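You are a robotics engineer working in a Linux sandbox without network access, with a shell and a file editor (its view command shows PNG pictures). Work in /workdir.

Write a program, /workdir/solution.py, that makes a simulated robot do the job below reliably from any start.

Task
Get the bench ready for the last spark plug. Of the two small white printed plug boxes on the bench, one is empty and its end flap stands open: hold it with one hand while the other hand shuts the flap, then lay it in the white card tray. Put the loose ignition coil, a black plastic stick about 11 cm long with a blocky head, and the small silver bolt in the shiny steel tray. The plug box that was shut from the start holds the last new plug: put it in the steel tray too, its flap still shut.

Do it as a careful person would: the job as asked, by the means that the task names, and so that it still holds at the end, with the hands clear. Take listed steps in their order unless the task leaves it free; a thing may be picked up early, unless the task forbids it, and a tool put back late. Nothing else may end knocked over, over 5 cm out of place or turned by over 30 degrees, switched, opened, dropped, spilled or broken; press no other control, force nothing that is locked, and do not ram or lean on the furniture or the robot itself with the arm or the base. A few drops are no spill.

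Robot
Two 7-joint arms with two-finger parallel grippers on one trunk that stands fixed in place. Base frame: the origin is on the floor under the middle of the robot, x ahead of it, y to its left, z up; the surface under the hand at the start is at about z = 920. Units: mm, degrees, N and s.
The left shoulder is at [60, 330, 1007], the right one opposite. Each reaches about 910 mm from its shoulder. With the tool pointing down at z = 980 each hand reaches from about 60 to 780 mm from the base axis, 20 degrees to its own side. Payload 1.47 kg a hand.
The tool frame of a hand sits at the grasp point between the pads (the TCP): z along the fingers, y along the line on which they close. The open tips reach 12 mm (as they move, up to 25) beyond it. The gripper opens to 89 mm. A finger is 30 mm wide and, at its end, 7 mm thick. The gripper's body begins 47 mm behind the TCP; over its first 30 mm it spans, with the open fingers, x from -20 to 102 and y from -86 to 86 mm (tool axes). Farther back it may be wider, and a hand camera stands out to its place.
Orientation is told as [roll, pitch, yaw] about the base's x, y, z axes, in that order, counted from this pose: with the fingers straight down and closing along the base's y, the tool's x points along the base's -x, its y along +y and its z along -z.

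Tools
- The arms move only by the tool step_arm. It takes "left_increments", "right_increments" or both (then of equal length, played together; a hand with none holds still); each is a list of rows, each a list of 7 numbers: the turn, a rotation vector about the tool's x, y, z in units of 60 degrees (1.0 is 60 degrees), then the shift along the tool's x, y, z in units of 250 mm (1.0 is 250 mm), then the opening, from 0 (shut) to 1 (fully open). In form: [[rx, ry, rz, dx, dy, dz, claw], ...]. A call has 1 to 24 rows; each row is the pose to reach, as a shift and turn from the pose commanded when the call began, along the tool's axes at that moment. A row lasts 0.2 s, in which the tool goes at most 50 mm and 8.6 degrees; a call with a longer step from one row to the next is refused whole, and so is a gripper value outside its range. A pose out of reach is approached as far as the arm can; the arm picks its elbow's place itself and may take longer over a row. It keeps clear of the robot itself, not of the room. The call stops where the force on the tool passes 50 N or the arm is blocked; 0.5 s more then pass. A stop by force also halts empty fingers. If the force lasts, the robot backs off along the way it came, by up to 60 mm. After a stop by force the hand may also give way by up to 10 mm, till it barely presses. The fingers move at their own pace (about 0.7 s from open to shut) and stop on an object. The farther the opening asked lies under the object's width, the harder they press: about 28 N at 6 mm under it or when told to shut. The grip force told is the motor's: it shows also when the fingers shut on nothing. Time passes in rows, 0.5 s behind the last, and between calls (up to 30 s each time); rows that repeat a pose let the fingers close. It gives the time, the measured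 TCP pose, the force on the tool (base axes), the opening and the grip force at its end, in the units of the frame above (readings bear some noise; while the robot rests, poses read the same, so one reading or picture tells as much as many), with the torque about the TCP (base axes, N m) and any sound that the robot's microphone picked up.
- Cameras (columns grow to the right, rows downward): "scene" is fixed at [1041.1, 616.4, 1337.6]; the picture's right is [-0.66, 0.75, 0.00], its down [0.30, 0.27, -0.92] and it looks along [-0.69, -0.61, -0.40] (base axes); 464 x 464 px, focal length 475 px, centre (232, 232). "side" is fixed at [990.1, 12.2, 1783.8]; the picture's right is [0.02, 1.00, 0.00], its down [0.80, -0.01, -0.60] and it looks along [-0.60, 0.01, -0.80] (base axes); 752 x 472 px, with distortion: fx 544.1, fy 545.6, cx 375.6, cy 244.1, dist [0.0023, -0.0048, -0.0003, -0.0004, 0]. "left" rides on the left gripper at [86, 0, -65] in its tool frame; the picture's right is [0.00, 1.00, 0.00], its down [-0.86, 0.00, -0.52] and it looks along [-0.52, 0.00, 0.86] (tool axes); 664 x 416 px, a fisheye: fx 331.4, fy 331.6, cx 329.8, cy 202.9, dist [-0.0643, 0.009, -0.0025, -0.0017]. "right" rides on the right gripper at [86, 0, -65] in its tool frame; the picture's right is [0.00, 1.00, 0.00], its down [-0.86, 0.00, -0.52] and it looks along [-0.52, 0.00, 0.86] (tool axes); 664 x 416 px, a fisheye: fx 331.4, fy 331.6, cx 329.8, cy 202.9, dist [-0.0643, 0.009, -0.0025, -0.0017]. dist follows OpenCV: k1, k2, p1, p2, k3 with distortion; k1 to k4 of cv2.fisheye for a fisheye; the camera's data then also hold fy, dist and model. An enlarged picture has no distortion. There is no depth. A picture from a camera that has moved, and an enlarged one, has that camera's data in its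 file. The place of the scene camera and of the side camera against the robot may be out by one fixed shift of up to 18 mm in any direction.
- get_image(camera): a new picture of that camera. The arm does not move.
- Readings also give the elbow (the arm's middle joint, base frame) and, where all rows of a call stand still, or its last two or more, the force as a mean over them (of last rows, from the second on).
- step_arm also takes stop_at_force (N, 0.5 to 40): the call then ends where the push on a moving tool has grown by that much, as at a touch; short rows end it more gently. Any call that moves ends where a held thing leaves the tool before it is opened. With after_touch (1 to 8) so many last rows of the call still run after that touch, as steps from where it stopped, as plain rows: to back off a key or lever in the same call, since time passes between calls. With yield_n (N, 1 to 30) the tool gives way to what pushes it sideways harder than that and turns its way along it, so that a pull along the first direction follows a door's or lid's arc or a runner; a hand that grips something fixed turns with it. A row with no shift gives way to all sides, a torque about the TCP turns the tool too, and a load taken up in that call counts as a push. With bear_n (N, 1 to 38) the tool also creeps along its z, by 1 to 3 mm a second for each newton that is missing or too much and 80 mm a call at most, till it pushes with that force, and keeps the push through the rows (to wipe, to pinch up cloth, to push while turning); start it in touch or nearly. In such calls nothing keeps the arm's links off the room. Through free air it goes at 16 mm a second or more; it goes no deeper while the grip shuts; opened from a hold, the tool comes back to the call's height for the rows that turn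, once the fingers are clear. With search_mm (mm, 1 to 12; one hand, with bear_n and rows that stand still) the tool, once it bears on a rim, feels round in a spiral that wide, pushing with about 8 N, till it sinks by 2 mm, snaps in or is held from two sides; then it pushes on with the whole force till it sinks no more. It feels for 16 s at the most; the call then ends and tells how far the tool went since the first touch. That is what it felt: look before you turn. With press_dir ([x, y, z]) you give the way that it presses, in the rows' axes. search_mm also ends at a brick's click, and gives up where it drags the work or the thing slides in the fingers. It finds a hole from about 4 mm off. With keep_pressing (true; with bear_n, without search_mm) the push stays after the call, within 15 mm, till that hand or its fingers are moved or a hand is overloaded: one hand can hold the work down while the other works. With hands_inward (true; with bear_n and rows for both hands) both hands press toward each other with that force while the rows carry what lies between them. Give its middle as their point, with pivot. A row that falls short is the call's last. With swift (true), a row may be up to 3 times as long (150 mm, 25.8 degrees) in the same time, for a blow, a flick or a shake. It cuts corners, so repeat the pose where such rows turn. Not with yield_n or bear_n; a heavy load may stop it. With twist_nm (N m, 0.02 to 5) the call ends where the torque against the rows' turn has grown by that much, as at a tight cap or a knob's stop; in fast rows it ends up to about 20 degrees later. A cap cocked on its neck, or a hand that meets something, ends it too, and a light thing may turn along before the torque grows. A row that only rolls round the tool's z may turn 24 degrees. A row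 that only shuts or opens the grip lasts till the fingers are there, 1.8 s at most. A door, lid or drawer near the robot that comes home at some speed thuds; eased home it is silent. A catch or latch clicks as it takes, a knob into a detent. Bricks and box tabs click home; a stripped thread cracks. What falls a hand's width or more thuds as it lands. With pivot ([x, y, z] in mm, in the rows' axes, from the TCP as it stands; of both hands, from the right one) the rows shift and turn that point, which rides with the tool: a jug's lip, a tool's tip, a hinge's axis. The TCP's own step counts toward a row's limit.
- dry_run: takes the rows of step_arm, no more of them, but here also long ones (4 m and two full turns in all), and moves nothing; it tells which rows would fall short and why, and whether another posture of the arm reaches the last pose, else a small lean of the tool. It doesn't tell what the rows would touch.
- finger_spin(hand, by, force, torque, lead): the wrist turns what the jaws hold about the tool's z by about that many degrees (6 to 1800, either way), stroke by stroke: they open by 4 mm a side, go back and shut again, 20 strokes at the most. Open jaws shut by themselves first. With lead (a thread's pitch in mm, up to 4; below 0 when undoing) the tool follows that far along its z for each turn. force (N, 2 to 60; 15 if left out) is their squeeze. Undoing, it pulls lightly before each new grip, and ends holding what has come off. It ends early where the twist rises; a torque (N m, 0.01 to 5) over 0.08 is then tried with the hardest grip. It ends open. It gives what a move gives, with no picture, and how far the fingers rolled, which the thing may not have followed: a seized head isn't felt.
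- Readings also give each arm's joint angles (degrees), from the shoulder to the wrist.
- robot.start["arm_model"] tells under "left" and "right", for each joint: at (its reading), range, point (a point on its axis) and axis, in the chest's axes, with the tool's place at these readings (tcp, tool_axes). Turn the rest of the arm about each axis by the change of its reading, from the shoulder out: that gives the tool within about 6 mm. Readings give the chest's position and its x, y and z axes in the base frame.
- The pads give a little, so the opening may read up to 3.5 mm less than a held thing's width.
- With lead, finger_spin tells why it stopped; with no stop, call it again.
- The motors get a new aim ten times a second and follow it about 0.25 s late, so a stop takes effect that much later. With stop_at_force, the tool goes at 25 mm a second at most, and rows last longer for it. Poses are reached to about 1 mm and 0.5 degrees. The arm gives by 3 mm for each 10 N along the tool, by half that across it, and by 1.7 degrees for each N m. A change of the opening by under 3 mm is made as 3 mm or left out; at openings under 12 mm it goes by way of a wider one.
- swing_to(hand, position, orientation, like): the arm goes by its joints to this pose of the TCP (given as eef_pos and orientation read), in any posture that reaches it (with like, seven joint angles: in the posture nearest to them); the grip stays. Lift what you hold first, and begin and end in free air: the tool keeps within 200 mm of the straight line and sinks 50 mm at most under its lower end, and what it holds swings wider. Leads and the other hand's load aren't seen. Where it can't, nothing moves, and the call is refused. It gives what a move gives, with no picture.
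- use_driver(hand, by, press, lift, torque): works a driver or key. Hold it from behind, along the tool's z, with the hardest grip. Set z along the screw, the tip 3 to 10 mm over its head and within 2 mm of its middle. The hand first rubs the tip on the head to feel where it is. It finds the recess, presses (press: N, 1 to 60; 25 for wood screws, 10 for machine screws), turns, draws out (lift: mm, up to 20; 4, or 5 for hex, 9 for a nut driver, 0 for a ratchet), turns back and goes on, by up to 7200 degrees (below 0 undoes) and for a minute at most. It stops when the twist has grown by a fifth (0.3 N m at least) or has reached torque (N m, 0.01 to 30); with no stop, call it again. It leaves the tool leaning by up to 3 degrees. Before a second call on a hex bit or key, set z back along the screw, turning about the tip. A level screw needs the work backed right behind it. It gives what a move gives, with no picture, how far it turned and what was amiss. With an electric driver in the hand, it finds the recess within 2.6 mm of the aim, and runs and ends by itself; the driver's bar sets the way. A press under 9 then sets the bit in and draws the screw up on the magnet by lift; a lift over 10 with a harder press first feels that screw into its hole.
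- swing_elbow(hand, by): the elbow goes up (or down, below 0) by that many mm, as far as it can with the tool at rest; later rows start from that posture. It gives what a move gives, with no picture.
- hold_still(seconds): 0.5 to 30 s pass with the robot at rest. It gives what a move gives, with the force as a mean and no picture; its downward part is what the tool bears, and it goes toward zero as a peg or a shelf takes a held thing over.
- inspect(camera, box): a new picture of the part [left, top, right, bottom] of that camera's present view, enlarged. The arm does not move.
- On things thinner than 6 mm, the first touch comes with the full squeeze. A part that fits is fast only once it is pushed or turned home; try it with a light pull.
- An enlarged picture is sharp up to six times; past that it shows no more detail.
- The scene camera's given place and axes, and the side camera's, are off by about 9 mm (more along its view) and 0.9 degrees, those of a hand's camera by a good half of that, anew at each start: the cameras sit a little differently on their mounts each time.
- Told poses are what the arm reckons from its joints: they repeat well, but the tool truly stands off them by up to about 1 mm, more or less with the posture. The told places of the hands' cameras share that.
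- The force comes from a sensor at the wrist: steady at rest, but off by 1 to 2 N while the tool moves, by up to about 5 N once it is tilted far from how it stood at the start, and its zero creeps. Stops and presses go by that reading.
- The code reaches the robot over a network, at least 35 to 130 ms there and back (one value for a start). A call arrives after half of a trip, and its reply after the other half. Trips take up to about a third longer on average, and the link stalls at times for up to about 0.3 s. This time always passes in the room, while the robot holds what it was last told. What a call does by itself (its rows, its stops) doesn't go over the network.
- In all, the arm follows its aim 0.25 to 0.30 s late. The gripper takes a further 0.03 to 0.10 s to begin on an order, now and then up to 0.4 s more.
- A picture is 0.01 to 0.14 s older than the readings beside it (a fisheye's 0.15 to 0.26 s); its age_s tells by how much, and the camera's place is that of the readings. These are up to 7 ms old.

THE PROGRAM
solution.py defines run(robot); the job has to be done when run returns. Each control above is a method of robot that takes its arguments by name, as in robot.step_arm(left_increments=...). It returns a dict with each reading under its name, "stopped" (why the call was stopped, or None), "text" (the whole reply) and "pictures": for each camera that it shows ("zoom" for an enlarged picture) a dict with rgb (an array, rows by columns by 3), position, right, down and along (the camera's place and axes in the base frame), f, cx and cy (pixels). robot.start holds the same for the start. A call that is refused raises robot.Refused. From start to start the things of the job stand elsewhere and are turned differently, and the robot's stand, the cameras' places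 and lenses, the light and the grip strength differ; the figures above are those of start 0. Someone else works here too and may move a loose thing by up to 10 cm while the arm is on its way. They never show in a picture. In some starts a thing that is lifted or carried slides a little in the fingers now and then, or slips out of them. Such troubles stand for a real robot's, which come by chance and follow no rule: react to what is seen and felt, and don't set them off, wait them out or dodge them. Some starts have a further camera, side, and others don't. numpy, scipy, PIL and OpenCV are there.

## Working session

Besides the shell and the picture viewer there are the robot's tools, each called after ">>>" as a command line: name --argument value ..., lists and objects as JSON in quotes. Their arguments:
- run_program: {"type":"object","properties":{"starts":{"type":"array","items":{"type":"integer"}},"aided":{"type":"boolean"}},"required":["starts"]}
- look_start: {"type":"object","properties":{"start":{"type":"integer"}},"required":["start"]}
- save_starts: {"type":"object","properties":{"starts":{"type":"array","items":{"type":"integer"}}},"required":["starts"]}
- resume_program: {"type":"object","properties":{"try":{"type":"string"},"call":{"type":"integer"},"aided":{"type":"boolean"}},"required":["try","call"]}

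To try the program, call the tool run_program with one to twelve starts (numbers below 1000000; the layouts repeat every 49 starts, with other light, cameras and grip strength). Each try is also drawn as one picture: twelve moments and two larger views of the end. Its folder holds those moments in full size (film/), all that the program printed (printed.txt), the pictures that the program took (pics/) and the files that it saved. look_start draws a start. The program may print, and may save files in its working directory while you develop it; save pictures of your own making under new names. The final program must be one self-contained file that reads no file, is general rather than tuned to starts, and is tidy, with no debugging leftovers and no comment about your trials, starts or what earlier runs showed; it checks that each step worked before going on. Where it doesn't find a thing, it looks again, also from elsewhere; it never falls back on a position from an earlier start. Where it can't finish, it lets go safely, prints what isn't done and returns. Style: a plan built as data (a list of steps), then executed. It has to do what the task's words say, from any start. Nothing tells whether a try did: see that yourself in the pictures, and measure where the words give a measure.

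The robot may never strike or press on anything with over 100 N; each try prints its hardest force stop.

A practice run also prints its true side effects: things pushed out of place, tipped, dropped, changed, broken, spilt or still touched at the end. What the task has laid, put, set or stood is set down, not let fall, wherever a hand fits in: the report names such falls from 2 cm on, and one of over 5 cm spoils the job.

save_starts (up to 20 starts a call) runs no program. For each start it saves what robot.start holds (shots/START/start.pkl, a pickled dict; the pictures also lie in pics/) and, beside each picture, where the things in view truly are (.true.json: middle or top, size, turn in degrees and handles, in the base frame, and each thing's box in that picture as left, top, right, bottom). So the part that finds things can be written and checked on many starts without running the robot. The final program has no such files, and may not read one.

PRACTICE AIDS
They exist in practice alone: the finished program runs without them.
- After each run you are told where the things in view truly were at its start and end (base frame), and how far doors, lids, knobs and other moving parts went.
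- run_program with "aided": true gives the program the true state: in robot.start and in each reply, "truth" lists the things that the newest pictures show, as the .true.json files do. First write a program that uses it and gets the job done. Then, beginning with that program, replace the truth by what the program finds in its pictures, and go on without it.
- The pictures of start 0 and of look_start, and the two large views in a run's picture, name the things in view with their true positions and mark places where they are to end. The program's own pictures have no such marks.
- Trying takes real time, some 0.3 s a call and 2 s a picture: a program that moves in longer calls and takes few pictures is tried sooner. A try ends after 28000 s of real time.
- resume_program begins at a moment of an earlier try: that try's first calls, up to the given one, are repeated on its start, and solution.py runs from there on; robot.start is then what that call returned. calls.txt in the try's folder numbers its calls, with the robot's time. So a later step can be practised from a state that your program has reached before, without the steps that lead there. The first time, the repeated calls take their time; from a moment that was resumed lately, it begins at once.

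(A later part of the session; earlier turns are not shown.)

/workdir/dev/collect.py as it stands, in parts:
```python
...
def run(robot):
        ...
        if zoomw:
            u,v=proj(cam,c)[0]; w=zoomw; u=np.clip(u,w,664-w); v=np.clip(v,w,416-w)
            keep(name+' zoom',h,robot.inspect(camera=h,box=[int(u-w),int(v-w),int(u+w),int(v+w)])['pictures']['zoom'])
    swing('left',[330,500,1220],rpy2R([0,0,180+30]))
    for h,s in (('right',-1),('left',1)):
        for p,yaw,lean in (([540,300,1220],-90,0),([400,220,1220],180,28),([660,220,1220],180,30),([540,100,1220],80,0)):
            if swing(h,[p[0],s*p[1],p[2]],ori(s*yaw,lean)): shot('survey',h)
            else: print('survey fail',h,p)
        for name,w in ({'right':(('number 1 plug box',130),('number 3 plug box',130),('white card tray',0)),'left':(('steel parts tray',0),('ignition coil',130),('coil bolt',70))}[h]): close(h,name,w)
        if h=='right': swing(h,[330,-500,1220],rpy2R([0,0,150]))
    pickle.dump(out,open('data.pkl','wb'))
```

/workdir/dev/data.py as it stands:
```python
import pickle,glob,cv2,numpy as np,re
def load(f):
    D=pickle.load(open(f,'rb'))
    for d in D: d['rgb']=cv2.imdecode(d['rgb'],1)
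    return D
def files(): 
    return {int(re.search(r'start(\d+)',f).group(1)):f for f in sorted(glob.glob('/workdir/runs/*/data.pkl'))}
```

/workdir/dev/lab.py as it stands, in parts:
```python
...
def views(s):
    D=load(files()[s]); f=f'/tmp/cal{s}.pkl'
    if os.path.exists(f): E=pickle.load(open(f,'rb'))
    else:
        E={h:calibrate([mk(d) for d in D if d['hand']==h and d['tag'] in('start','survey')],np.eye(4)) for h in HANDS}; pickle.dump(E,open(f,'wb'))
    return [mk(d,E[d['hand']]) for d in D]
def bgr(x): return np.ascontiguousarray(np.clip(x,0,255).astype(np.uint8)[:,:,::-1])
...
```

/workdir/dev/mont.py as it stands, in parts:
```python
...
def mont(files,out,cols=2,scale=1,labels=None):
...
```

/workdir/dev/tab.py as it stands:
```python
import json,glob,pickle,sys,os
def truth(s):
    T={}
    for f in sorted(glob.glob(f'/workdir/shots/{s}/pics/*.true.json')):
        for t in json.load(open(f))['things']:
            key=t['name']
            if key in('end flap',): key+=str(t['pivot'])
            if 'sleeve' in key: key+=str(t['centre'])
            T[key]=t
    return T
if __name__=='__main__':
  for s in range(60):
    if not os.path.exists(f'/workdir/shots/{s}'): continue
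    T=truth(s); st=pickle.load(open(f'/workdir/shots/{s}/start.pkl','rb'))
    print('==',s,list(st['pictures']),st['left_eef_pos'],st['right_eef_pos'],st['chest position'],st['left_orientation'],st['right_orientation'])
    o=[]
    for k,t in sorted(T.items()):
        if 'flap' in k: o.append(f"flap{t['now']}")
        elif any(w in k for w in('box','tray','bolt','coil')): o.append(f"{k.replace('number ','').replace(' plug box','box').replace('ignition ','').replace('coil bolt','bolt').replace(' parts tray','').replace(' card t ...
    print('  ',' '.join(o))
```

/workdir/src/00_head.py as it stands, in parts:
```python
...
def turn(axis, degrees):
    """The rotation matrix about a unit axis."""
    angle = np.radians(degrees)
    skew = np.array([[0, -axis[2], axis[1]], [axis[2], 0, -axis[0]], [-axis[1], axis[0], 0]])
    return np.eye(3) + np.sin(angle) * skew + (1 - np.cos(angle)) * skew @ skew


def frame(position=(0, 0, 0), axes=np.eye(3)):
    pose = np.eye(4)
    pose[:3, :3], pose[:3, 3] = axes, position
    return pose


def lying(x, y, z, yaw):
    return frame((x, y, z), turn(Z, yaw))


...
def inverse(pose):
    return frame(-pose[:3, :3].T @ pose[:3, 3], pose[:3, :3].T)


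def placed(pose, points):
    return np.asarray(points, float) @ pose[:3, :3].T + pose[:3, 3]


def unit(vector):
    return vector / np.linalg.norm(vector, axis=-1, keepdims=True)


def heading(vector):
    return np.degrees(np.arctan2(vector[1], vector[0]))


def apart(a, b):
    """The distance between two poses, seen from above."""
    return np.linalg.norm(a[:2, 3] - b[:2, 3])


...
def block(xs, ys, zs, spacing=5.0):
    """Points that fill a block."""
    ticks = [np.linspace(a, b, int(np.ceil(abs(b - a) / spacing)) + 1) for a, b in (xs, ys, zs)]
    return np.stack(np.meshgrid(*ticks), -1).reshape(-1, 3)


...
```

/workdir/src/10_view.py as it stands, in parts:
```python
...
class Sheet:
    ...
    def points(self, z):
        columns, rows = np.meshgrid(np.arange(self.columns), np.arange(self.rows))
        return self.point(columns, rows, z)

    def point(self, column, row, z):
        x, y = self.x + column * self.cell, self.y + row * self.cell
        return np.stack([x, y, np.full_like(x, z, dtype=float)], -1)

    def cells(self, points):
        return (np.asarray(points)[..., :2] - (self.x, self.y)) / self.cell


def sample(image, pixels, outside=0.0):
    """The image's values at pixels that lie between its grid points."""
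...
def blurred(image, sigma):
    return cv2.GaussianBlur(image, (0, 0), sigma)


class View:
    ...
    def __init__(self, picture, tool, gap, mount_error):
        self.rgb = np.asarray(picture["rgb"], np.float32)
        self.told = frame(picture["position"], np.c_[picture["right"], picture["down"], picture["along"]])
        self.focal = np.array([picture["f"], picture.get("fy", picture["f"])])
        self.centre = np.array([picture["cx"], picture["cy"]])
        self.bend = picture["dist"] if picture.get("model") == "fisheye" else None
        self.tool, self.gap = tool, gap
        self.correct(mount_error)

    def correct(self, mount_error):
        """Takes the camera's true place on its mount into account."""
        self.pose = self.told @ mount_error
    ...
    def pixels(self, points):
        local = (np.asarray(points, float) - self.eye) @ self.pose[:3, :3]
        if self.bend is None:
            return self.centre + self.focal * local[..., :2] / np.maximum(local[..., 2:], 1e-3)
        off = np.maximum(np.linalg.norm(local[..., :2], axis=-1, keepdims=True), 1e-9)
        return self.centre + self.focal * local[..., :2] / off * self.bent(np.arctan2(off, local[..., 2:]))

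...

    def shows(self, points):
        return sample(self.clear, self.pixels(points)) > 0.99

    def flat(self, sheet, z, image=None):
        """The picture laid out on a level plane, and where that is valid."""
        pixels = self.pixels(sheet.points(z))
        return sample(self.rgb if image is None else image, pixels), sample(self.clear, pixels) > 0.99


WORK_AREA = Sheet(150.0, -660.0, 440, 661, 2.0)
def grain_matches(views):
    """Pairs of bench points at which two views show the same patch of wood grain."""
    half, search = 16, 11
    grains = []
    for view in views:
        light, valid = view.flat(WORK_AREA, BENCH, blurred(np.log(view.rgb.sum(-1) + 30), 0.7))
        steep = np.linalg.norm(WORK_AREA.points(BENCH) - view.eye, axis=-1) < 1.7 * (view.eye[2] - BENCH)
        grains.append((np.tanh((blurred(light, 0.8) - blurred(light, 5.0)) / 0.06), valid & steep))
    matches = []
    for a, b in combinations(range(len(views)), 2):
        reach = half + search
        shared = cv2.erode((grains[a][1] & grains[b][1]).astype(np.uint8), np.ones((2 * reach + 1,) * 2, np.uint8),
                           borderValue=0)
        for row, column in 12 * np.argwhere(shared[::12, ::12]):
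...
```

View /tmp/a.png

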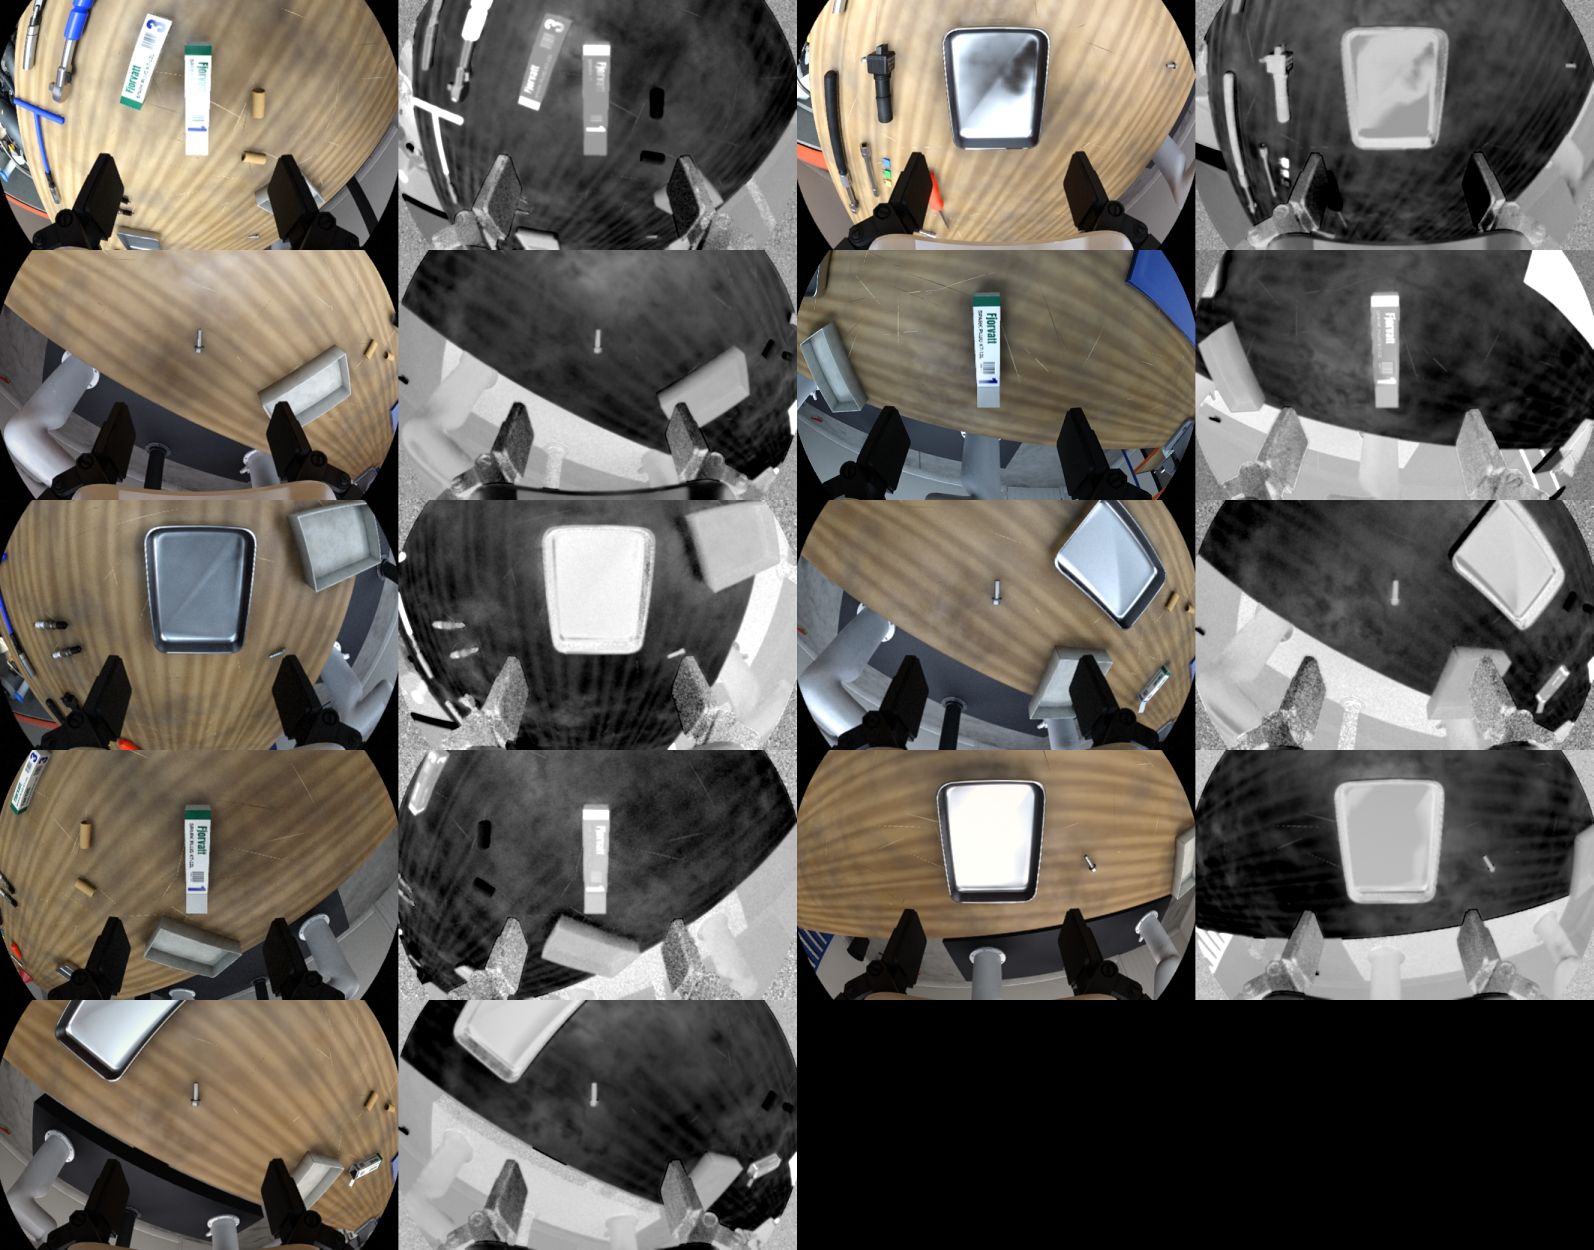

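```bash
cd /workdir; cat > /tmp/t.py <<'E'
exec(open('/workdir/dev/lab.py').read())
def rect(v,T,hx,hy,cell,z):
    xs=np.arange(-hx,hx,cell); ys=np.arange(hy,-hy,-cell); P=np.stack(list(np.meshgrid(xs,ys))+[np.zeros((len(ys),len(xs)))],-1)
    W=placed(T,P); W[...,2]=z
    im=bgr(255*(sample(v.rgb,v.pixels(W))/255)**0.6)
    for x in range(-int(hx//10)*10,int(hx),10):
        for y in range(-int(hy//10)*10,int(hy),10):
            cv2.circle(im,(int((x+hx)/cell),int((hy-y)/cell)),2 if x==0 or y==0 else 1,(0,0,255),-1)
    return im
ims=[]
for s in (48,21):
  for v in views(s):
    n=v.tag.replace(' zoom',''); t=v.truth.get(n)
    if t is None: continue
    c=t['centre']
    if v.tag=='ignition coil zoom': ims.append(rect(v,lying(*c,98),80,55,.2,932))
    if v.tag=='steel parts tray': ims.append(rect(v,lying(*c,t['yaw']),90,62,.225,945))
    if s==21 and v.tag=='number 1 plug box zoom': ims.append(rect(v,lying(*c,t['yaw']),80,55,.2,945))
    if s==21 and v.tag=='coil bolt zoom': ims.append(rect(v,lying(*c,35),32,22,.08,924))
mont(ims,'/tmp/a.png',2,1)
E
python3 /tmp/t.py
```

```text
(no output)
```

View /tmp/a.png

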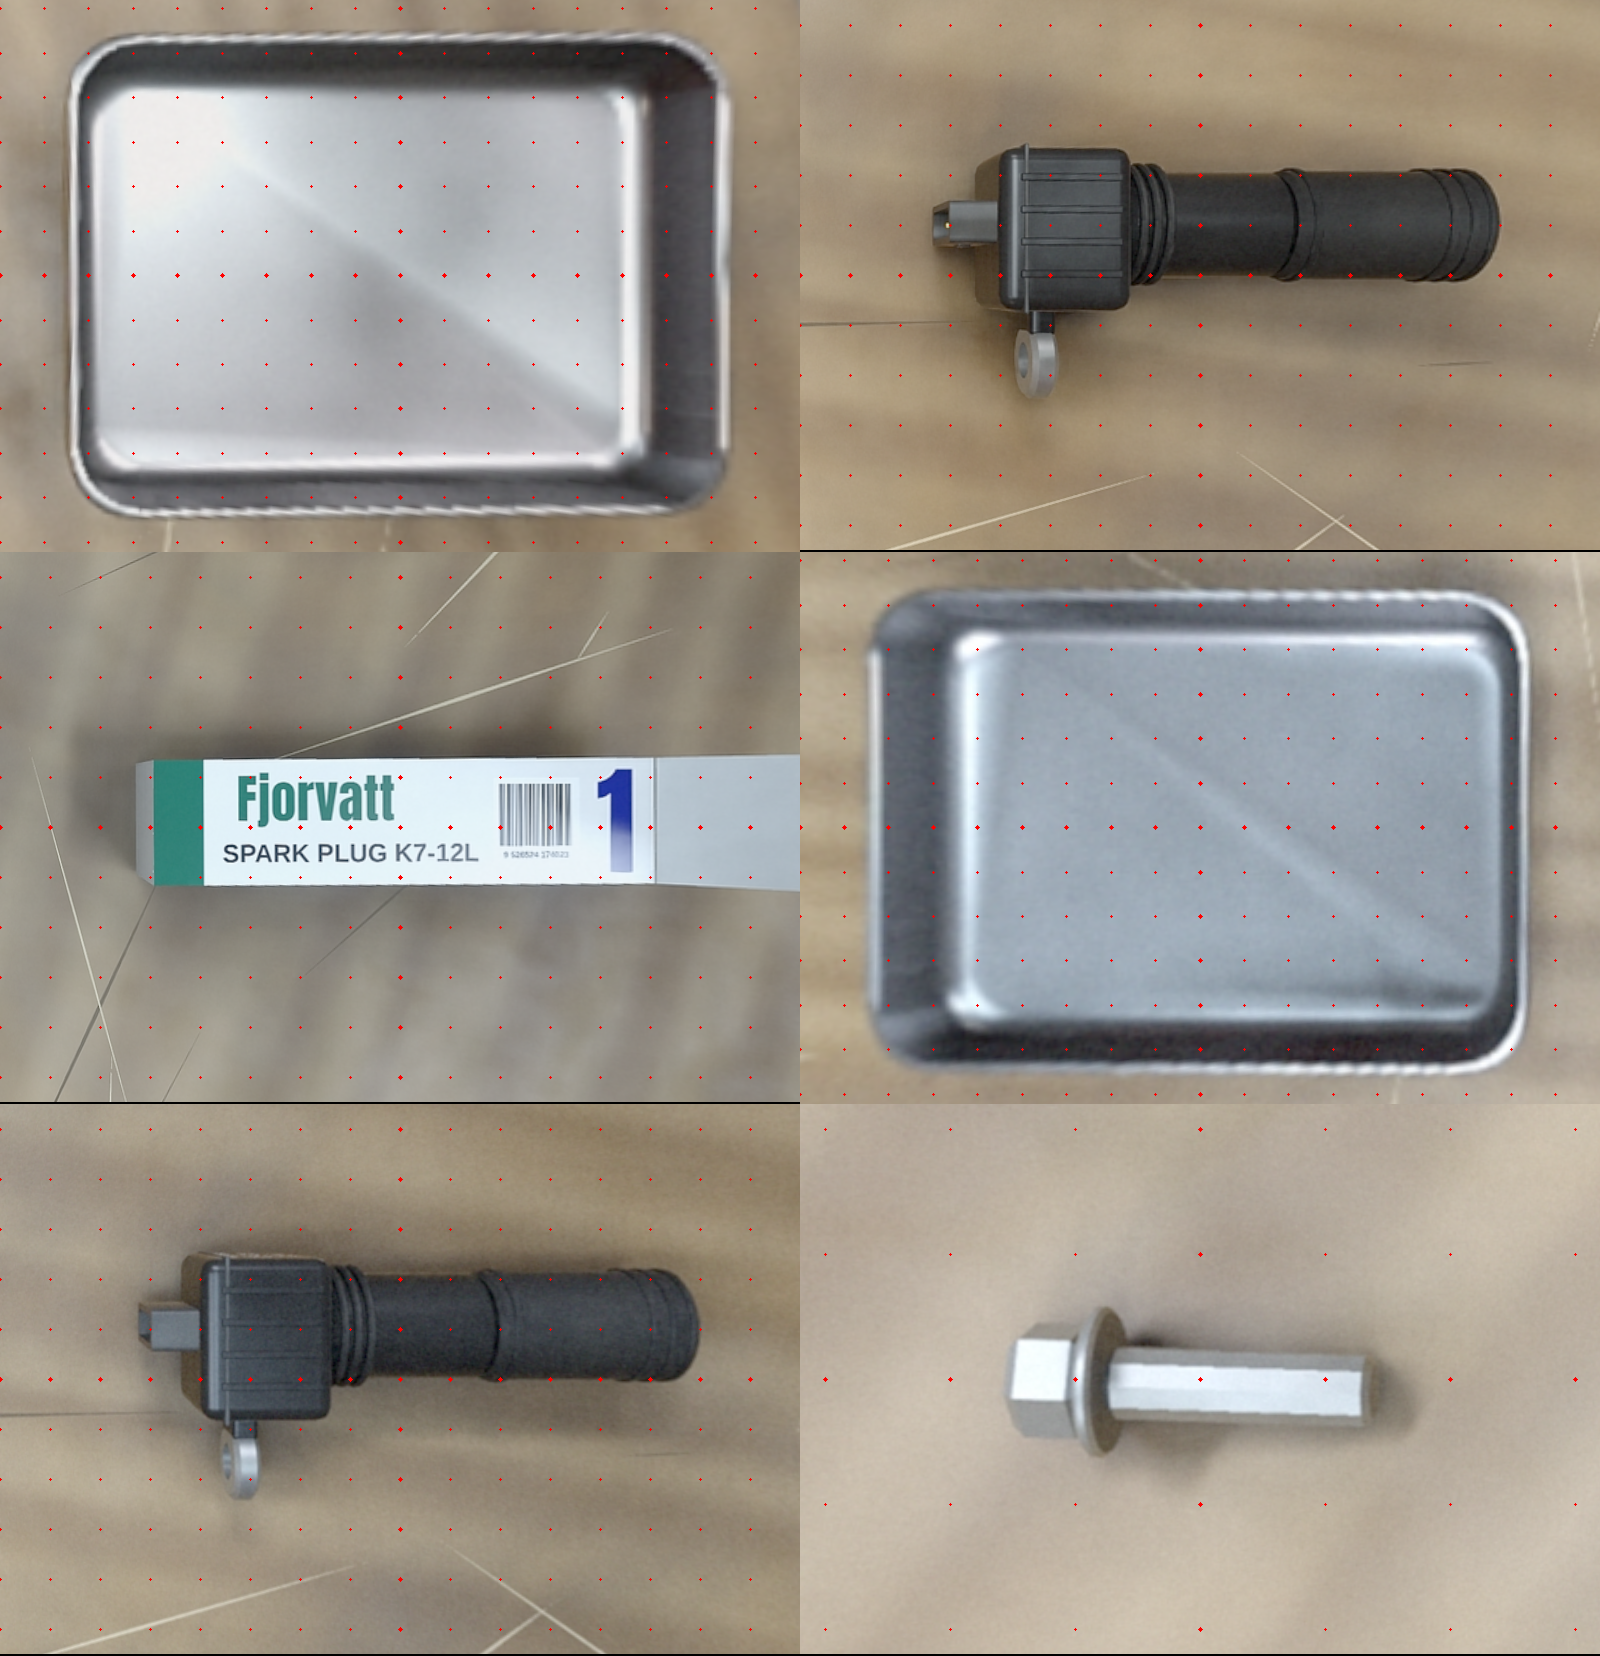

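```bash
cd /workdir; python3 - <<'E'
s=open('src/10_view.py').read()
s=s.replace('''        self.correct(mount_error)

    def correct''','''        self.correct(mount_error)
        self.tone = self.tones()

    def correct''')
s=s.replace('''    def shows(self, points):''','''    def tones(self):
        """How much cooler (bluer) and how much lighter than the bench's wood each pixel is."""
        logs = np.log(blurred(self.rgb, 0.7) + 10)
        tone = np.dstack([logs[..., 2] - logs[..., 0], logs.mean(-1)])
        spots = block((250, 850), (-600, 600), (BENCH, BENCH), 8)
        weights = self.shows(spots) * self.detail(spots)
        values = sample(tone, self.pixels(spots))
        order = np.argsort(values[:, 0])
        share = np.cumsum(weights[order]) / max(weights.sum(), 1e-9)
        wood = order[(share > 0.1) & (share < 0.7) & (weights[order] > 0)]
        return tone - (np.average(values[wood], 0, weights[wood]) if len(wood) else tone.mean((0, 1))).astype("f4")

    def detail(self, points):
        """Pixels to the square mm of a level surface at these points."""
        rays = self.eye - points
        return self.focal[0] ** 2 * np.maximum(rays[..., 2], 1.0) / np.linalg.norm(rays, axis=-1) ** 3

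    def shows(self, points):''')
s=s.replace('''    def flat(self, sheet, z, image=None):''','''    def flat(self, sheet, z, image):''').replace("sample(self.rgb if image is None else image, pixels)","sample(image, pixels)")
s=s.replace("blurred(np.log(view.rgb.sum(-1) + 30), 0.7))","view.tone[..., 1].copy())")
open('src/10_view.py','w').write(s)
E
cat > src/20_shapes.py <<'E'
# ---------------------------------------------------------------- what the things look like

EDGE_TONE = np.float32([0.15, 0.3])


def ramp(values, start, end):
    return np.clip((values - start) / (end - start), 0, 1)


def plain(tone):
    """White, grey or black, as opposed to wood and to strong colours."""
    return ramp(tone[..., 0], 0.07, 0.2) * ramp(tone[..., 0], 1.2, 0.9)


def paper(tone):
    return ramp(tone[..., 0], 0.07, 0.2) * ramp(tone[..., 1], -0.35, 0.15)


def black(tone):
    return ramp(tone[..., 1], -0.5, -1.0)


def clutter(tone):
    """Anything but bare wood."""
    return np.maximum.reduce([ramp(tone[..., 0], 0.13, 0.27), ramp(tone[..., 0], -0.14, -0.28),
                              ramp(tone[..., 1], -0.9, -1.3)])


def edge(start, end, faces, radius=0.0, spacing=4.0):
    """Samples of an edge: place, direction, the normals of its two faces, and a radius if it is round."""
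    start, end = np.array(start, float), np.array(end, float)
    count = max(int(np.linalg.norm(end - start) / spacing), 1)
    return [np.r_[start + (end - start) * (k + 0.5) / count, unit(end - start), *faces, radius] for k in range(count)]


def cuboid_edges(xs, ys, zs, spacing=4.0):
    spans, samples = (xs, ys, zs), []
    for along, first, second in product(range(3), (0, 1), (0, 1)):
        a, b = (along + 1) % 3, (along + 2) % 3
        ends = np.zeros((2, 3))
        ends[:, along], ends[:, a], ends[:, b] = spans[along], spans[a][first], spans[b][second]
        samples += edge(*ends, (np.eye(3)[a] * (2 * first - 1), np.eye(3)[b] * (2 * second - 1)), 0, spacing)
    return samples


def rod_edges(start, end, radius, spacing=4.0):
    return [sample for side in (Y, -Y) for sample in edge(start * X, end * X, (side, -side * 0), radius, spacing)]


def rim_edges(outline, z):
    samples = []
    for start, end in zip(outline, np.roll(outline, -1, 0)):
        along = np.r_[end - start, 0]
        samples += edge(np.r_[start, z], np.r_[end, z], (Z, unit(np.cross(along, Z))), spacing=6.0)
    return samples


def rounded(half_length, half_width, radius):
    """The outline of a rectangle with round corners, anticlockwise."""
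    angles = np.radians([quarter + step for quarter in range(0, 360, 90) for step in (0.1, 30, 60, 89.9)])
    ways = np.c_[np.cos(angles), np.sin(angles)]
    return np.sign(ways) * (half_length - radius, half_width - radius) + radius * ways


def mirrored_outline(upper):
    """The outline of a thing that is alike on both sides, from the points of one side, tip first."""
    upper = np.array(upper, float)
    return np.r_[upper, upper[::-1] * (1, -1)]


@dataclass
class Shape:
    """A kind of thing. Its frame lies `rest` above what it lies on; `outline` is `level` above the frame."""
    name: str
    rest: float
    level: float
    outline: np.ndarray
    colour: callable
    edges: np.ndarray
    marks: tuple = ()
    two_ended: bool = True

    def __post_init__(self):
        self.edges = np.array(self.edges)
        self.reach = np.linalg.norm(self.outline, axis=1).max()
        self.margin = min(9.0, 0.4 * self.reach)
        spots = block((-1, 1), (-1, 1), (0, 0), 0.035) * (self.reach + self.margin) + Z * self.level
        depth = self.depth(spots)
        self.inner = spots[depth > 0.2 * self.margin]
        self.around = spots[(depth < -0.3 * self.margin) & (depth > -self.margin)]

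    def depth(self, points):
        """How far inside the outline points lie, seen from above; negative outside."""
        start, run = self.outline, np.roll(self.outline, -1, 0) - self.outline
        offset = np.asarray(points)[..., None, :2] - start
        along = np.clip((offset * run).sum(-1) / (run * run).sum(-1), 0, 1)
        distance = np.linalg.norm(offset - along[..., None] * run, axis=-1).min(-1)
        crossing = (offset[..., 1] < 0) != (offset[..., 1] < run[:, 1])
        side = (offset[..., 0] * run[:, 1] - offset[..., 1] * run[:, 0]) * run[:, 1] < 0
        return np.where((crossing & side).sum(-1) % 2, distance, -distance)


HINGE = np.array([51.0, 0.0, 12.5])
FLAP_LENGTH = 25.0
FLAP_OPEN = 130.0


def on_flap(angle, along, across=0.0):
    """A point of the flap in the box's frame; the flap hangs from the hinge at 0 and is level at 90."""
    return HINGE + along * np.array([np.sin(np.radians(angle)), 0, -np.cos(np.radians(angle))]) + across * Y


def flap_edges(angle):
    way = unit(on_flap(angle, 1) - HINGE)
    face = np.cross(way, Y)
    sides = [edge(on_flap(angle, 2, y), on_flap(angle, FLAP_LENGTH, y), (face, np.sign(y) * Y), spacing=2.0)
             for y in (-12.5, 12.5)]
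    return sides[0] + sides[1] + edge(on_flap(angle, FLAP_LENGTH, -12), on_flap(angle, FLAP_LENGTH, 12), (face, way))


def print_marks():
    """Points on the coloured print of a box's top, each paired with a blank point beside it."""
    band = block((-48.5, -42), (-9, 9), (12.5, 12.5), 6.5)
    digit = block((44.5, 44.5), (-8, 9), (12.5, 12.5), 3.5)
    blank_by_band = block((-38, -37.5), (-9, 9), (12.5, 12.5), 6.5)
    return np.r_[band, digit], np.r_[blank_by_band, digit - 8 * X]


BOX_EDGES = cuboid_edges((-50, 50.5), (-12.5, 12.5), (-12.5, 12.5)) + edge((-40, -12, 12.5), (-40, 12, 12.5), (Z, Z))
BOX_OUTLINE = mirrored_outline([(50.5, 12.5), (-50, 12.5)])
BOX = Shape("plug box", 12.5, 12.5, BOX_OUTLINE, paper, BOX_EDGES, print_marks())
OPEN_BOX = Shape("open plug box", 12.5, 12.5, mirrored_outline([(70, 12.5), (-50, 12.5)]), paper,
                 BOX_EDGES + flap_edges(FLAP_OPEN), print_marks())
COIL = Shape("ignition coil", 12.0, 2.0,
             mirrored_outline([(54, 10.5), (-17, 10.5), (-17, 15), (-43, 15), (-43, 5), (-52, 5)]), black,
             cuboid_edges((-43, -17), (-15, 15), (-12, 12)) + rod_edges(-12, 52, 10.7, 3.0)
             + cuboid_edges((-52, -46), (-5, 5), (-4, 4)) + edge((55, -7, 0), (55, 7, 0), (X, 0 * X), spacing=2.0))
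BOLT = Shape("bolt", 4.5, 0.0, mirrored_outline([(13.5, 3), (-7, 3), (-7, 5.5), (-14.5, 4.5)]), plain,
             rod_edges(-6, 13, 3.0, 2.0) + rod_edges(-14, -10, 4.5, 1.3) + rod_edges(-9, -7.5, 5.9, 0.7)
             + edge((13.8, -2, 0), (13.8, 2, 0), (X, 0 * X), spacing=1.0)
             + edge((-14.7, -3, 0), (-14.7, 3, 0), (-X, 0 * X), spacing=1.5))
CARD_TRAY = Shape("white card tray", 0.0, 30.0, rounded(70, 45, 1), plain,
                  cuboid_edges((-70, 70), (-45, 45), (0, 30), 7.0), two_ended=False)
STEEL_TRAY = Shape("steel tray", 0.0, 24.5, rounded(75, 55, 16), plain,
                   rim_edges(rounded(75, 55, 16), 24.5), two_ended=False)


E
cat > src/30_find.py <<'E'
# ---------------------------------------------------------------- finding things

@dataclass
class Sighting:
    """A shape fitted to pictures, and how well each kind of evidence bears it out (0 to 1)."""
    shape: Shape
    pose: np.ndarray
    edges: float = 0.0
    marks: float = 0.0
    inner: float = 0.0
    around: float = 0.0
    seen: float = 0.0


def best_views(views, point, count=4):
    """The views that show the most detail at a point."""
    near = np.r_[[point], point + 25 * X[None], point - 25 * X[None], point + 25 * Y[None], point - 25 * Y[None]]
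    merit = [view.detail(point) * view.shows(near).mean() ** 2 for view in views]
    return [views[k] for k in np.argsort(merit)[::-1][:count] if merit[k] > 0.15 * max(merit)]


def edge_pairs(edges, eye, spread):
    """Points just to either side of the edges that can be seen from a place, with a weight for each pair."""
    place, along, first, second, radius = np.split(edges, [3, 6, 9, 12], axis=1)
    ray = unit(eye - place)
    across = unit(np.cross(along, ray))
    across *= np.where(((first + second) * across).sum(1, keepdims=True) < 0, -1, 1)
    facing = ((first * ray).sum(1) > 0.05).astype(int) + ((second * ray).sum(1) > 0.05)
    weight = np.where(second.any(1), np.choose(facing, (0, 1, 0.6)), 1)
    middle, shown = place + radius * across, weight > 0
    return (middle - spread * across)[shown], (middle + spread * across)[shown], weight[shown]


def tones_at(view, poses, points):
    """The tones at points of a thing for each of its possible poses, and whether the view shows them."""
    pixels = view.pixels(points @ poses[:, :3, :3].transpose(0, 2, 1) + poses[:, None, :3, 3])
    return sample(view.tone, pixels), sample(view.clear, pixels) > 0.99


def edge_evidence(edges, views, poses, spread):
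    """For each pose, how clearly the edges show; and the share of them that is in view."""
    total, shown, possible = np.zeros(len(poses)), np.zeros(len(poses)), 1e-9
    middle = poses[len(poses) // 2]
    for view in views:
        grain = np.linalg.norm(view.eye - middle[:3, 3]) / view.focal[0]
        inner, outer, weight = edge_pairs(edges, placed(inverse(middle), view.eye), max(spread, 1.3 * grain))
        (a, shows_a), (b, shows_b) = tones_at(view, poses, inner), tones_at(view, poses, outer)
        contrast = (((a - b) / EDGE_TONE) ** 2).sum(-1) ** 0.75
        weight = weight / grain
        total += (shows_a * shows_b * contrast / (1 + contrast)) @ weight
        shown += (shows_a * shows_b) @ weight
        possible += weight.sum()
    return total / np.maximum(shown, 0.35 * possible), shown / possible


def mark_evidence(shape, views, poses):
    """For each pose, how clearly the shape's print shows where it should."""
    if not shape.marks or not views:
        return np.zeros(len(poses))
    values = []
    for view in views:
        (ink, shows_ink), (blank, shows_blank) = (tones_at(view, poses, points) for points in shape.marks)
        values.append((np.tanh((ink[..., 0] - blank[..., 0]) / 0.35) * shows_ink * shows_blank).mean(1))
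    return np.mean(values, 0)


def colour_evidence(colour, views, pose, points):
    total = weight = 1e-9
    for view in views:
        tone, shows = tones_at(view, pose[None], points)
        total += (colour(tone) * shows).sum() * view.detail(pose[:3, 3])
        weight += shows.sum() * view.detail(pose[:3, 3])
    return total / weight


def variations(pose, freedoms, spans, counts):
    """Poses on a grid around one; freedoms 0 to 2 are shifts along its axes, 3 to 5 turns about them."""
    steps = np.zeros((int(np.prod(counts)), 6))
    steps[:, freedoms] = list(product(*(np.linspace(-s, s, n) if n > 1 else [0] for s, n in zip(spans, counts))))
    moves = np.tile(np.eye(4), (len(steps), 1, 1))
    moves[:, :3, :3], moves[:, :3, 3] = Rotation.from_rotvec(steps[:, 3:], degrees=True).as_matrix(), steps[:, :3]
    return pose @ moves


LEVEL_FREEDOMS, HELD_FREEDOMS = [0, 1, 5], [0, 2, 4]


def fit(shape, views, pose, spans=(8, 6, 8), freedoms=LEVEL_FREEDOMS):
    """Moves a shape from a rough pose to where it fits the views best."""
    spans = np.array(spans, float)
    counts = 2 * np.clip(np.ceil(spans / (2, 2, 3)), 2, 7).astype(int) + 1
    for _ in range(4):
        poses = variations(pose, freedoms, spans, counts)
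        steps = 2 * spans / (counts - 1)
        merit = edge_evidence(shape.edges, views, poses, steps[:2].max())[0]
        pose = poses[np.argmax(merit + 0.25 * mark_evidence(shape, views, poses))]
        spans, counts = steps * 0.9, np.array([5, 5, 5])
    edges, seen = edge_evidence(shape.edges, views, pose[None], 1.2)
    return Sighting(shape, pose, edges[0], mark_evidence(shape, views, pose[None])[0],
                    colour_evidence(shape.colour, views, pose, shape.inner),
                    colour_evidence(shape.colour, views, pose, shape.around), seen[0])


def overview(views, sheet, z, colour):
    """All views merged on a level plane: a colour's share, and edges as vectors of twice their direction."""
    total = np.zeros((sheet.rows, sheet.columns, 3), np.float32)
    weights = np.full((sheet.rows, sheet.columns, 1), 1e-4, np.float32)
    for view in views:
        tone, valid = view.flat(sheet, z, blurred(view.tone, 0.8))
        dy, dx = np.gradient(tone / EDGE_TONE * (2.5 / sheet.cell), axis=(0, 1))
        xx, yy, xy = (dx * dx).sum(-1), (dy * dy).sum(-1), (dx * dy).sum(-1)
        weight = (valid * view.detail(sheet.points(z)) ** 2)[..., None].astype(np.float32)
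        total += weight * np.dstack([colour(tone), (xx - yy) / (1 + xx + yy), 2 * xy / (1 + xx + yy)])
        weights += weight
    return total / weights


def template(shape, yaw, cell):
    """What a shape that is turned by yaw looks like in an overview."""
    size = 2 * int((shape.reach + shape.margin) / cell + 2) + 1
    outline = shape.outline @ turn(Z, yaw)[:2, :2].T / cell + size // 2
    corners = np.round(16 * outline).astype(np.int32)
    body = cv2.fillPoly(np.zeros((size, size), np.uint8), [corners], 1, shift=4)
    ring = (cv2.distanceTransform(1 - body, cv2.DIST_L2, 3) * cell < shape.margin) & (body == 0)
    lines = np.zeros((size, size, 3), np.float32)
    for start, end in zip(corners, np.roll(corners, -1, 0)):
        double = 2 * np.radians(heading(end - start))
        cv2.line(lines, start.tolist(), end.tolist(), (1.0, -np.cos(double), -np.sin(double)), 1, shift=4)
    lines /= lines[..., 0].sum()
    lines[..., 0] = 0.7 * (body / body.sum() - ring / ring.sum())
    return lines


def likely_poses(shape, views, sheet, floor, count):
    """The rough poses at which an overview looks most like the shape."""
    layers = cv2.split(overview(views, sheet, floor + shape.rest + shape.level, shape.colour))
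    yaws = np.arange(0, 360 if shape.two_ended else 180, 7.5 if shape.reach > 30 else 15)
    best, best_yaw = np.full(layers[0].shape, -1, np.float32), np.zeros(layers[0].shape)
    for yaw in yaws:
        kernels = cv2.split(template(shape, yaw, sheet.cell))
        score = sum(cv2.filter2D(a, -1, b, borderType=cv2.BORDER_CONSTANT) for a, b in zip(layers, kernels))
        best_yaw[score > best] = yaw
        best = np.maximum(best, score)
    poses = []
    for _ in range(count):
        _, score, _, (column, row) = cv2.minMaxLoc(best)
        if score < 0.3:
            break
        poses.append(lying(*sheet.point(column, row, floor + shape.rest), best_yaw[row, column]))
        outline = sheet.cells(placed(poses[-1], np.c_[shape.outline, 0 * shape.outline[:, 0]])).astype(np.int32)
        cv2.fillPoly(best, [outline], -1)
        cv2.polylines(best, [outline], True, -1, int(8 / sheet.cell))
    return poses


E
cat > /tmp/t.py <<'E'
exec(open('/workdir/dev/lab.py').read())
np.set_printoptions(precision=2)
def tpose(T,n):
    t=T[n]; c=np.array(t['centre'],float)
    if n=='ignition coil': return lying(*c,98)@frame((0,9.7,0))
    if n=='coil bolt': return lying(*c,35)
    return lying(*c,t['yaw'])
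NAMES=['number 1 plug box','number 3 plug box','ignition coil','coil bolt','white card tray','steel parts tray']
def ident(T,p):
    n=min(NAMES,key=lambda n:apart(tpose(T,n),p)); d=inverse(tpose(T,n))@p
    return f"{n[:12]:12s} {d[0,3]:5.1f} {d[1,3]:5.1f} {heading(d[:,0]):6.1f}" if apart(tpose(T,n),p)<30 else f"? {p[0,3]:4.0f} {p[1,3]:4.0f}".ljust(31)
def show(g): return f"e{g.edges:.2f} m{g.marks:5.2f} in{g.inner:.2f} ar{g.around:.2f} seen{g.seen:.2f}"
if __name__=='__main__':
  for s in (4,48):
    V=views(s); T=V[-1].truth; S=[v for v in V if v.tag in('start','survey')]
    for sh in (BOX,COIL,BOLT,CARD_TRAY,STEEL_TRAY):
        t=time.time(); P=likely_poses(sh,S,WORK_AREA,BENCH,4); t1=time.time()-t
        for p in P:
            W=best_views(S,p[:3,3]); t=time.time()
            for sh2 in ((BOX,OPEN_BOX) if sh is BOX else (sh,)):
                g=max((fit(sh2,W,p@lying(0,0,0,a),(20,4,6) if sh is BOX else (8,6,8)) for a in ((0,180) if sh.two_ended else (0,))),key=lambda g:g.edges+.25*g.marks)
                print(s,f'{sh2.name[:13]:13s}',ident(T,g.pose),show(g),f'{t1:.1f} {time.time()-t:.1f}')
E
cp /tmp/t.py dev/ev.py; python3 /tmp/t.py
```

```text
4 plug box      number 1 plu   0.0   0.8   -0.2 e0.55 m 0.55 in0.98 ar0.22 seen0.92 2.4 0.2
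4 open plug box number 1 plu   0.0   0.8   -0.2 e0.55 m 0.55 in0.98 ar0.17 seen0.93 2.4 0.4
4 plug box      number 3 plu   0.0  -1.8   -0.3 e0.63 m 0.57 in0.96 ar0.17 seen0.89 2.4 0.2
4 open plug box number 3 plu   0.0  -1.8   -0.3 e0.55 m 0.57 in0.85 ar0.16 seen0.84 2.4 0.4
4 plug box      ?  793 -235                     e0.70 m 0.11 in0.37 ar0.17 seen0.93 2.4 0.2
4 open plug box ?  793 -234                     e0.67 m 0.12 in0.37 ar0.19 seen0.94 2.4 0.4
4 plug box      ?  795 -207                     e0.69 m 0.02 in0.37 ar0.23 seen0.87 2.4 0.2
4 open plug box ?  794 -207                     e0.67 m 0.00 in0.35 ar0.22 seen0.85 2.4 0.4
4 ignition coil ?  856  390                     e0.54 m 0.00 in0.51 ar0.21 seen1.00 3.1 0.1
4 ignition coil ignition coi   0.0  -0.1    1.2 e0.72 m 0.00 in0.46 ar0.07 seen0.90 3.1 0.2
4 ignition coil ?  862  522                     e0.57 m 0.00 in0.64 ar0.28 seen0.91 3.1 0.1
4 ignition coil ?  859  457                     e0.49 m 0.00 in0.58 ar0.30 seen1.00 3.1 0.1
4 bolt          ?  664 -642                     e0.76 m 0.00 in0.96 ar0.33 seen1.00 1.4 0.0
4 bolt          coil bolt      0.7   1.1   -3.5 e0.58 m 0.00 in0.96 ar0.04 seen1.00 1.4 0.1
4 bolt          ?  780  602                     e0.69 m 0.00 in0.87 ar0.13 seen1.00 1.4 0.0
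4 bolt          ?  868  647                     e0.59 m 0.00 in0.84 ar0.29 seen1.00 1.4 0.0
4 white card tr white card t  -1.1  -0.2 -179.5 e0.56 m 0.00 in1.00 ar0.13 seen0.95 1.6 0.1
4 white card tr ?  971 -524                     e0.40 m 0.00 in0.99 ar0.23 seen0.64 1.6 0.0
4 white card tr steel parts    0.7  -3.6  179.8 e0.53 m 0.00 in1.00 ar0.71 seen0.84 1.6 0.1
4 white card tr ?  194  402                     e0.33 m 0.00 in1.00 ar0.74 seen0.66 1.6 0.1
4 steel tray    steel parts    0.4  -1.4 -179.7 e0.69 m 0.00 in1.00 ar0.11 seen0.84 1.5 0.1
4 steel tray    white card t  -2.4   7.7  179.9 e0.30 m 0.00 in0.87 ar0.05 seen0.95 1.5 0.1
4 steel tray    ?  984  303                     e0.35 m 0.00 in0.96 ar0.87 seen1.00 1.5 0.0
4 steel tray    ?  983 -525                     e0.74 m 0.00 in0.99 ar0.22 seen0.43 1.5 0.0
48 plug box      number 1 plu   0.3  -0.2   -0.4 e0.60 m 0.54 in0.96 ar0.24 seen1.00 2.7 0.2
48 open plug box number 1 plu   0.3  -0.2   -0.1 e0.62 m 0.54 in0.96 ar0.18 seen1.00 2.7 0.4
48 plug box      number 3 plu   0.7  -0.4   -0.3 e0.60 m 0.49 in0.98 ar0.23 seen1.00 2.7 0.2
48 open plug box number 3 plu   0.7  -0.2   -0.0 e0.51 m 0.49 in0.86 ar0.22 seen1.00 2.7 0.4
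48 plug box      ?  743 -266                     e0.65 m-0.11 in0.39 ar0.10 seen1.00 2.7 0.2
48 open plug box ?  744 -246                     e0.59 m 0.01 in0.42 ar0.08 seen1.00 2.7 0.4
48 plug box      ?  746 -208                     e0.60 m 0.00 in0.41 ar0.15 seen0.98 2.7 0.2
48 open plug box ?  745 -209                     e0.57 m 0.00 in0.42 ar0.14 seen0.97 2.7 0.4
48 ignition coil ?  813  520                     e0.62 m 0.00 in0.96 ar0.21 seen0.88 2.9 0.1
48 ignition coil ignition coi  -0.8  -1.5    1.2 e0.74 m 0.00 in0.67 ar0.07 seen0.98 2.9 0.2
48 ignition coil ?  811  456                     e0.54 m 0.00 in0.91 ar0.25 seen1.00 2.9 0.1
48 ignition coil ?  808  394                     e0.55 m 0.00 in0.61 ar0.27 seen1.00 2.9 0.1
48 bolt          coil bolt      0.8  -0.8   -2.3 e0.68 m 0.00 in0.99 ar0.02 seen1.00 1.3 0.1
48 bolt          ?  615 -638                     e0.73 m 0.00 in0.97 ar0.25 seen1.00 1.3 0.1
48 bolt          ?  894  493                     e0.77 m 0.00 in0.99 ar0.27 seen1.00 1.3 0.0
48 bolt          ?  168 -610                     e0.77 m 0.00 in0.98 ar1.00 seen0.36 1.3 0.0
48 white card tr steel parts   -0.9   8.9    0.5 e0.52 m 0.00 in1.00 ar0.49 seen0.96 1.5 0.1
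48 white card tr ?  957  523                     e0.56 m 0.00 in0.95 ar0.36 seen0.78 1.5 0.0
48 white card tr white card t  -0.4   0.3  179.9 e0.61 m 0.00 in1.00 ar0.30 seen0.87 1.5 0.1
48 white card tr ?  959 -576                     e0.41 m 0.00 in0.97 ar0.64 seen0.69 1.5 0.0
48 steel tray    steel parts   -0.2  -0.4    0.5 e0.78 m 0.00 in1.00 ar0.04 seen0.95 1.5 0.1
48 steel tray    white card t   1.3  -6.0  179.9 e0.44 m 0.00 in0.92 ar0.10 seen0.83 1.5 0.1
48 steel tray    ?  960  519                     e0.73 m 0.00 in0.91 ar0.31 seen0.69 1.5 0.0
48 steel tray    ?  963 -570                     e0.48 m 0.00 in0.99 ar0.61 seen0.55 1.5 0.0
```

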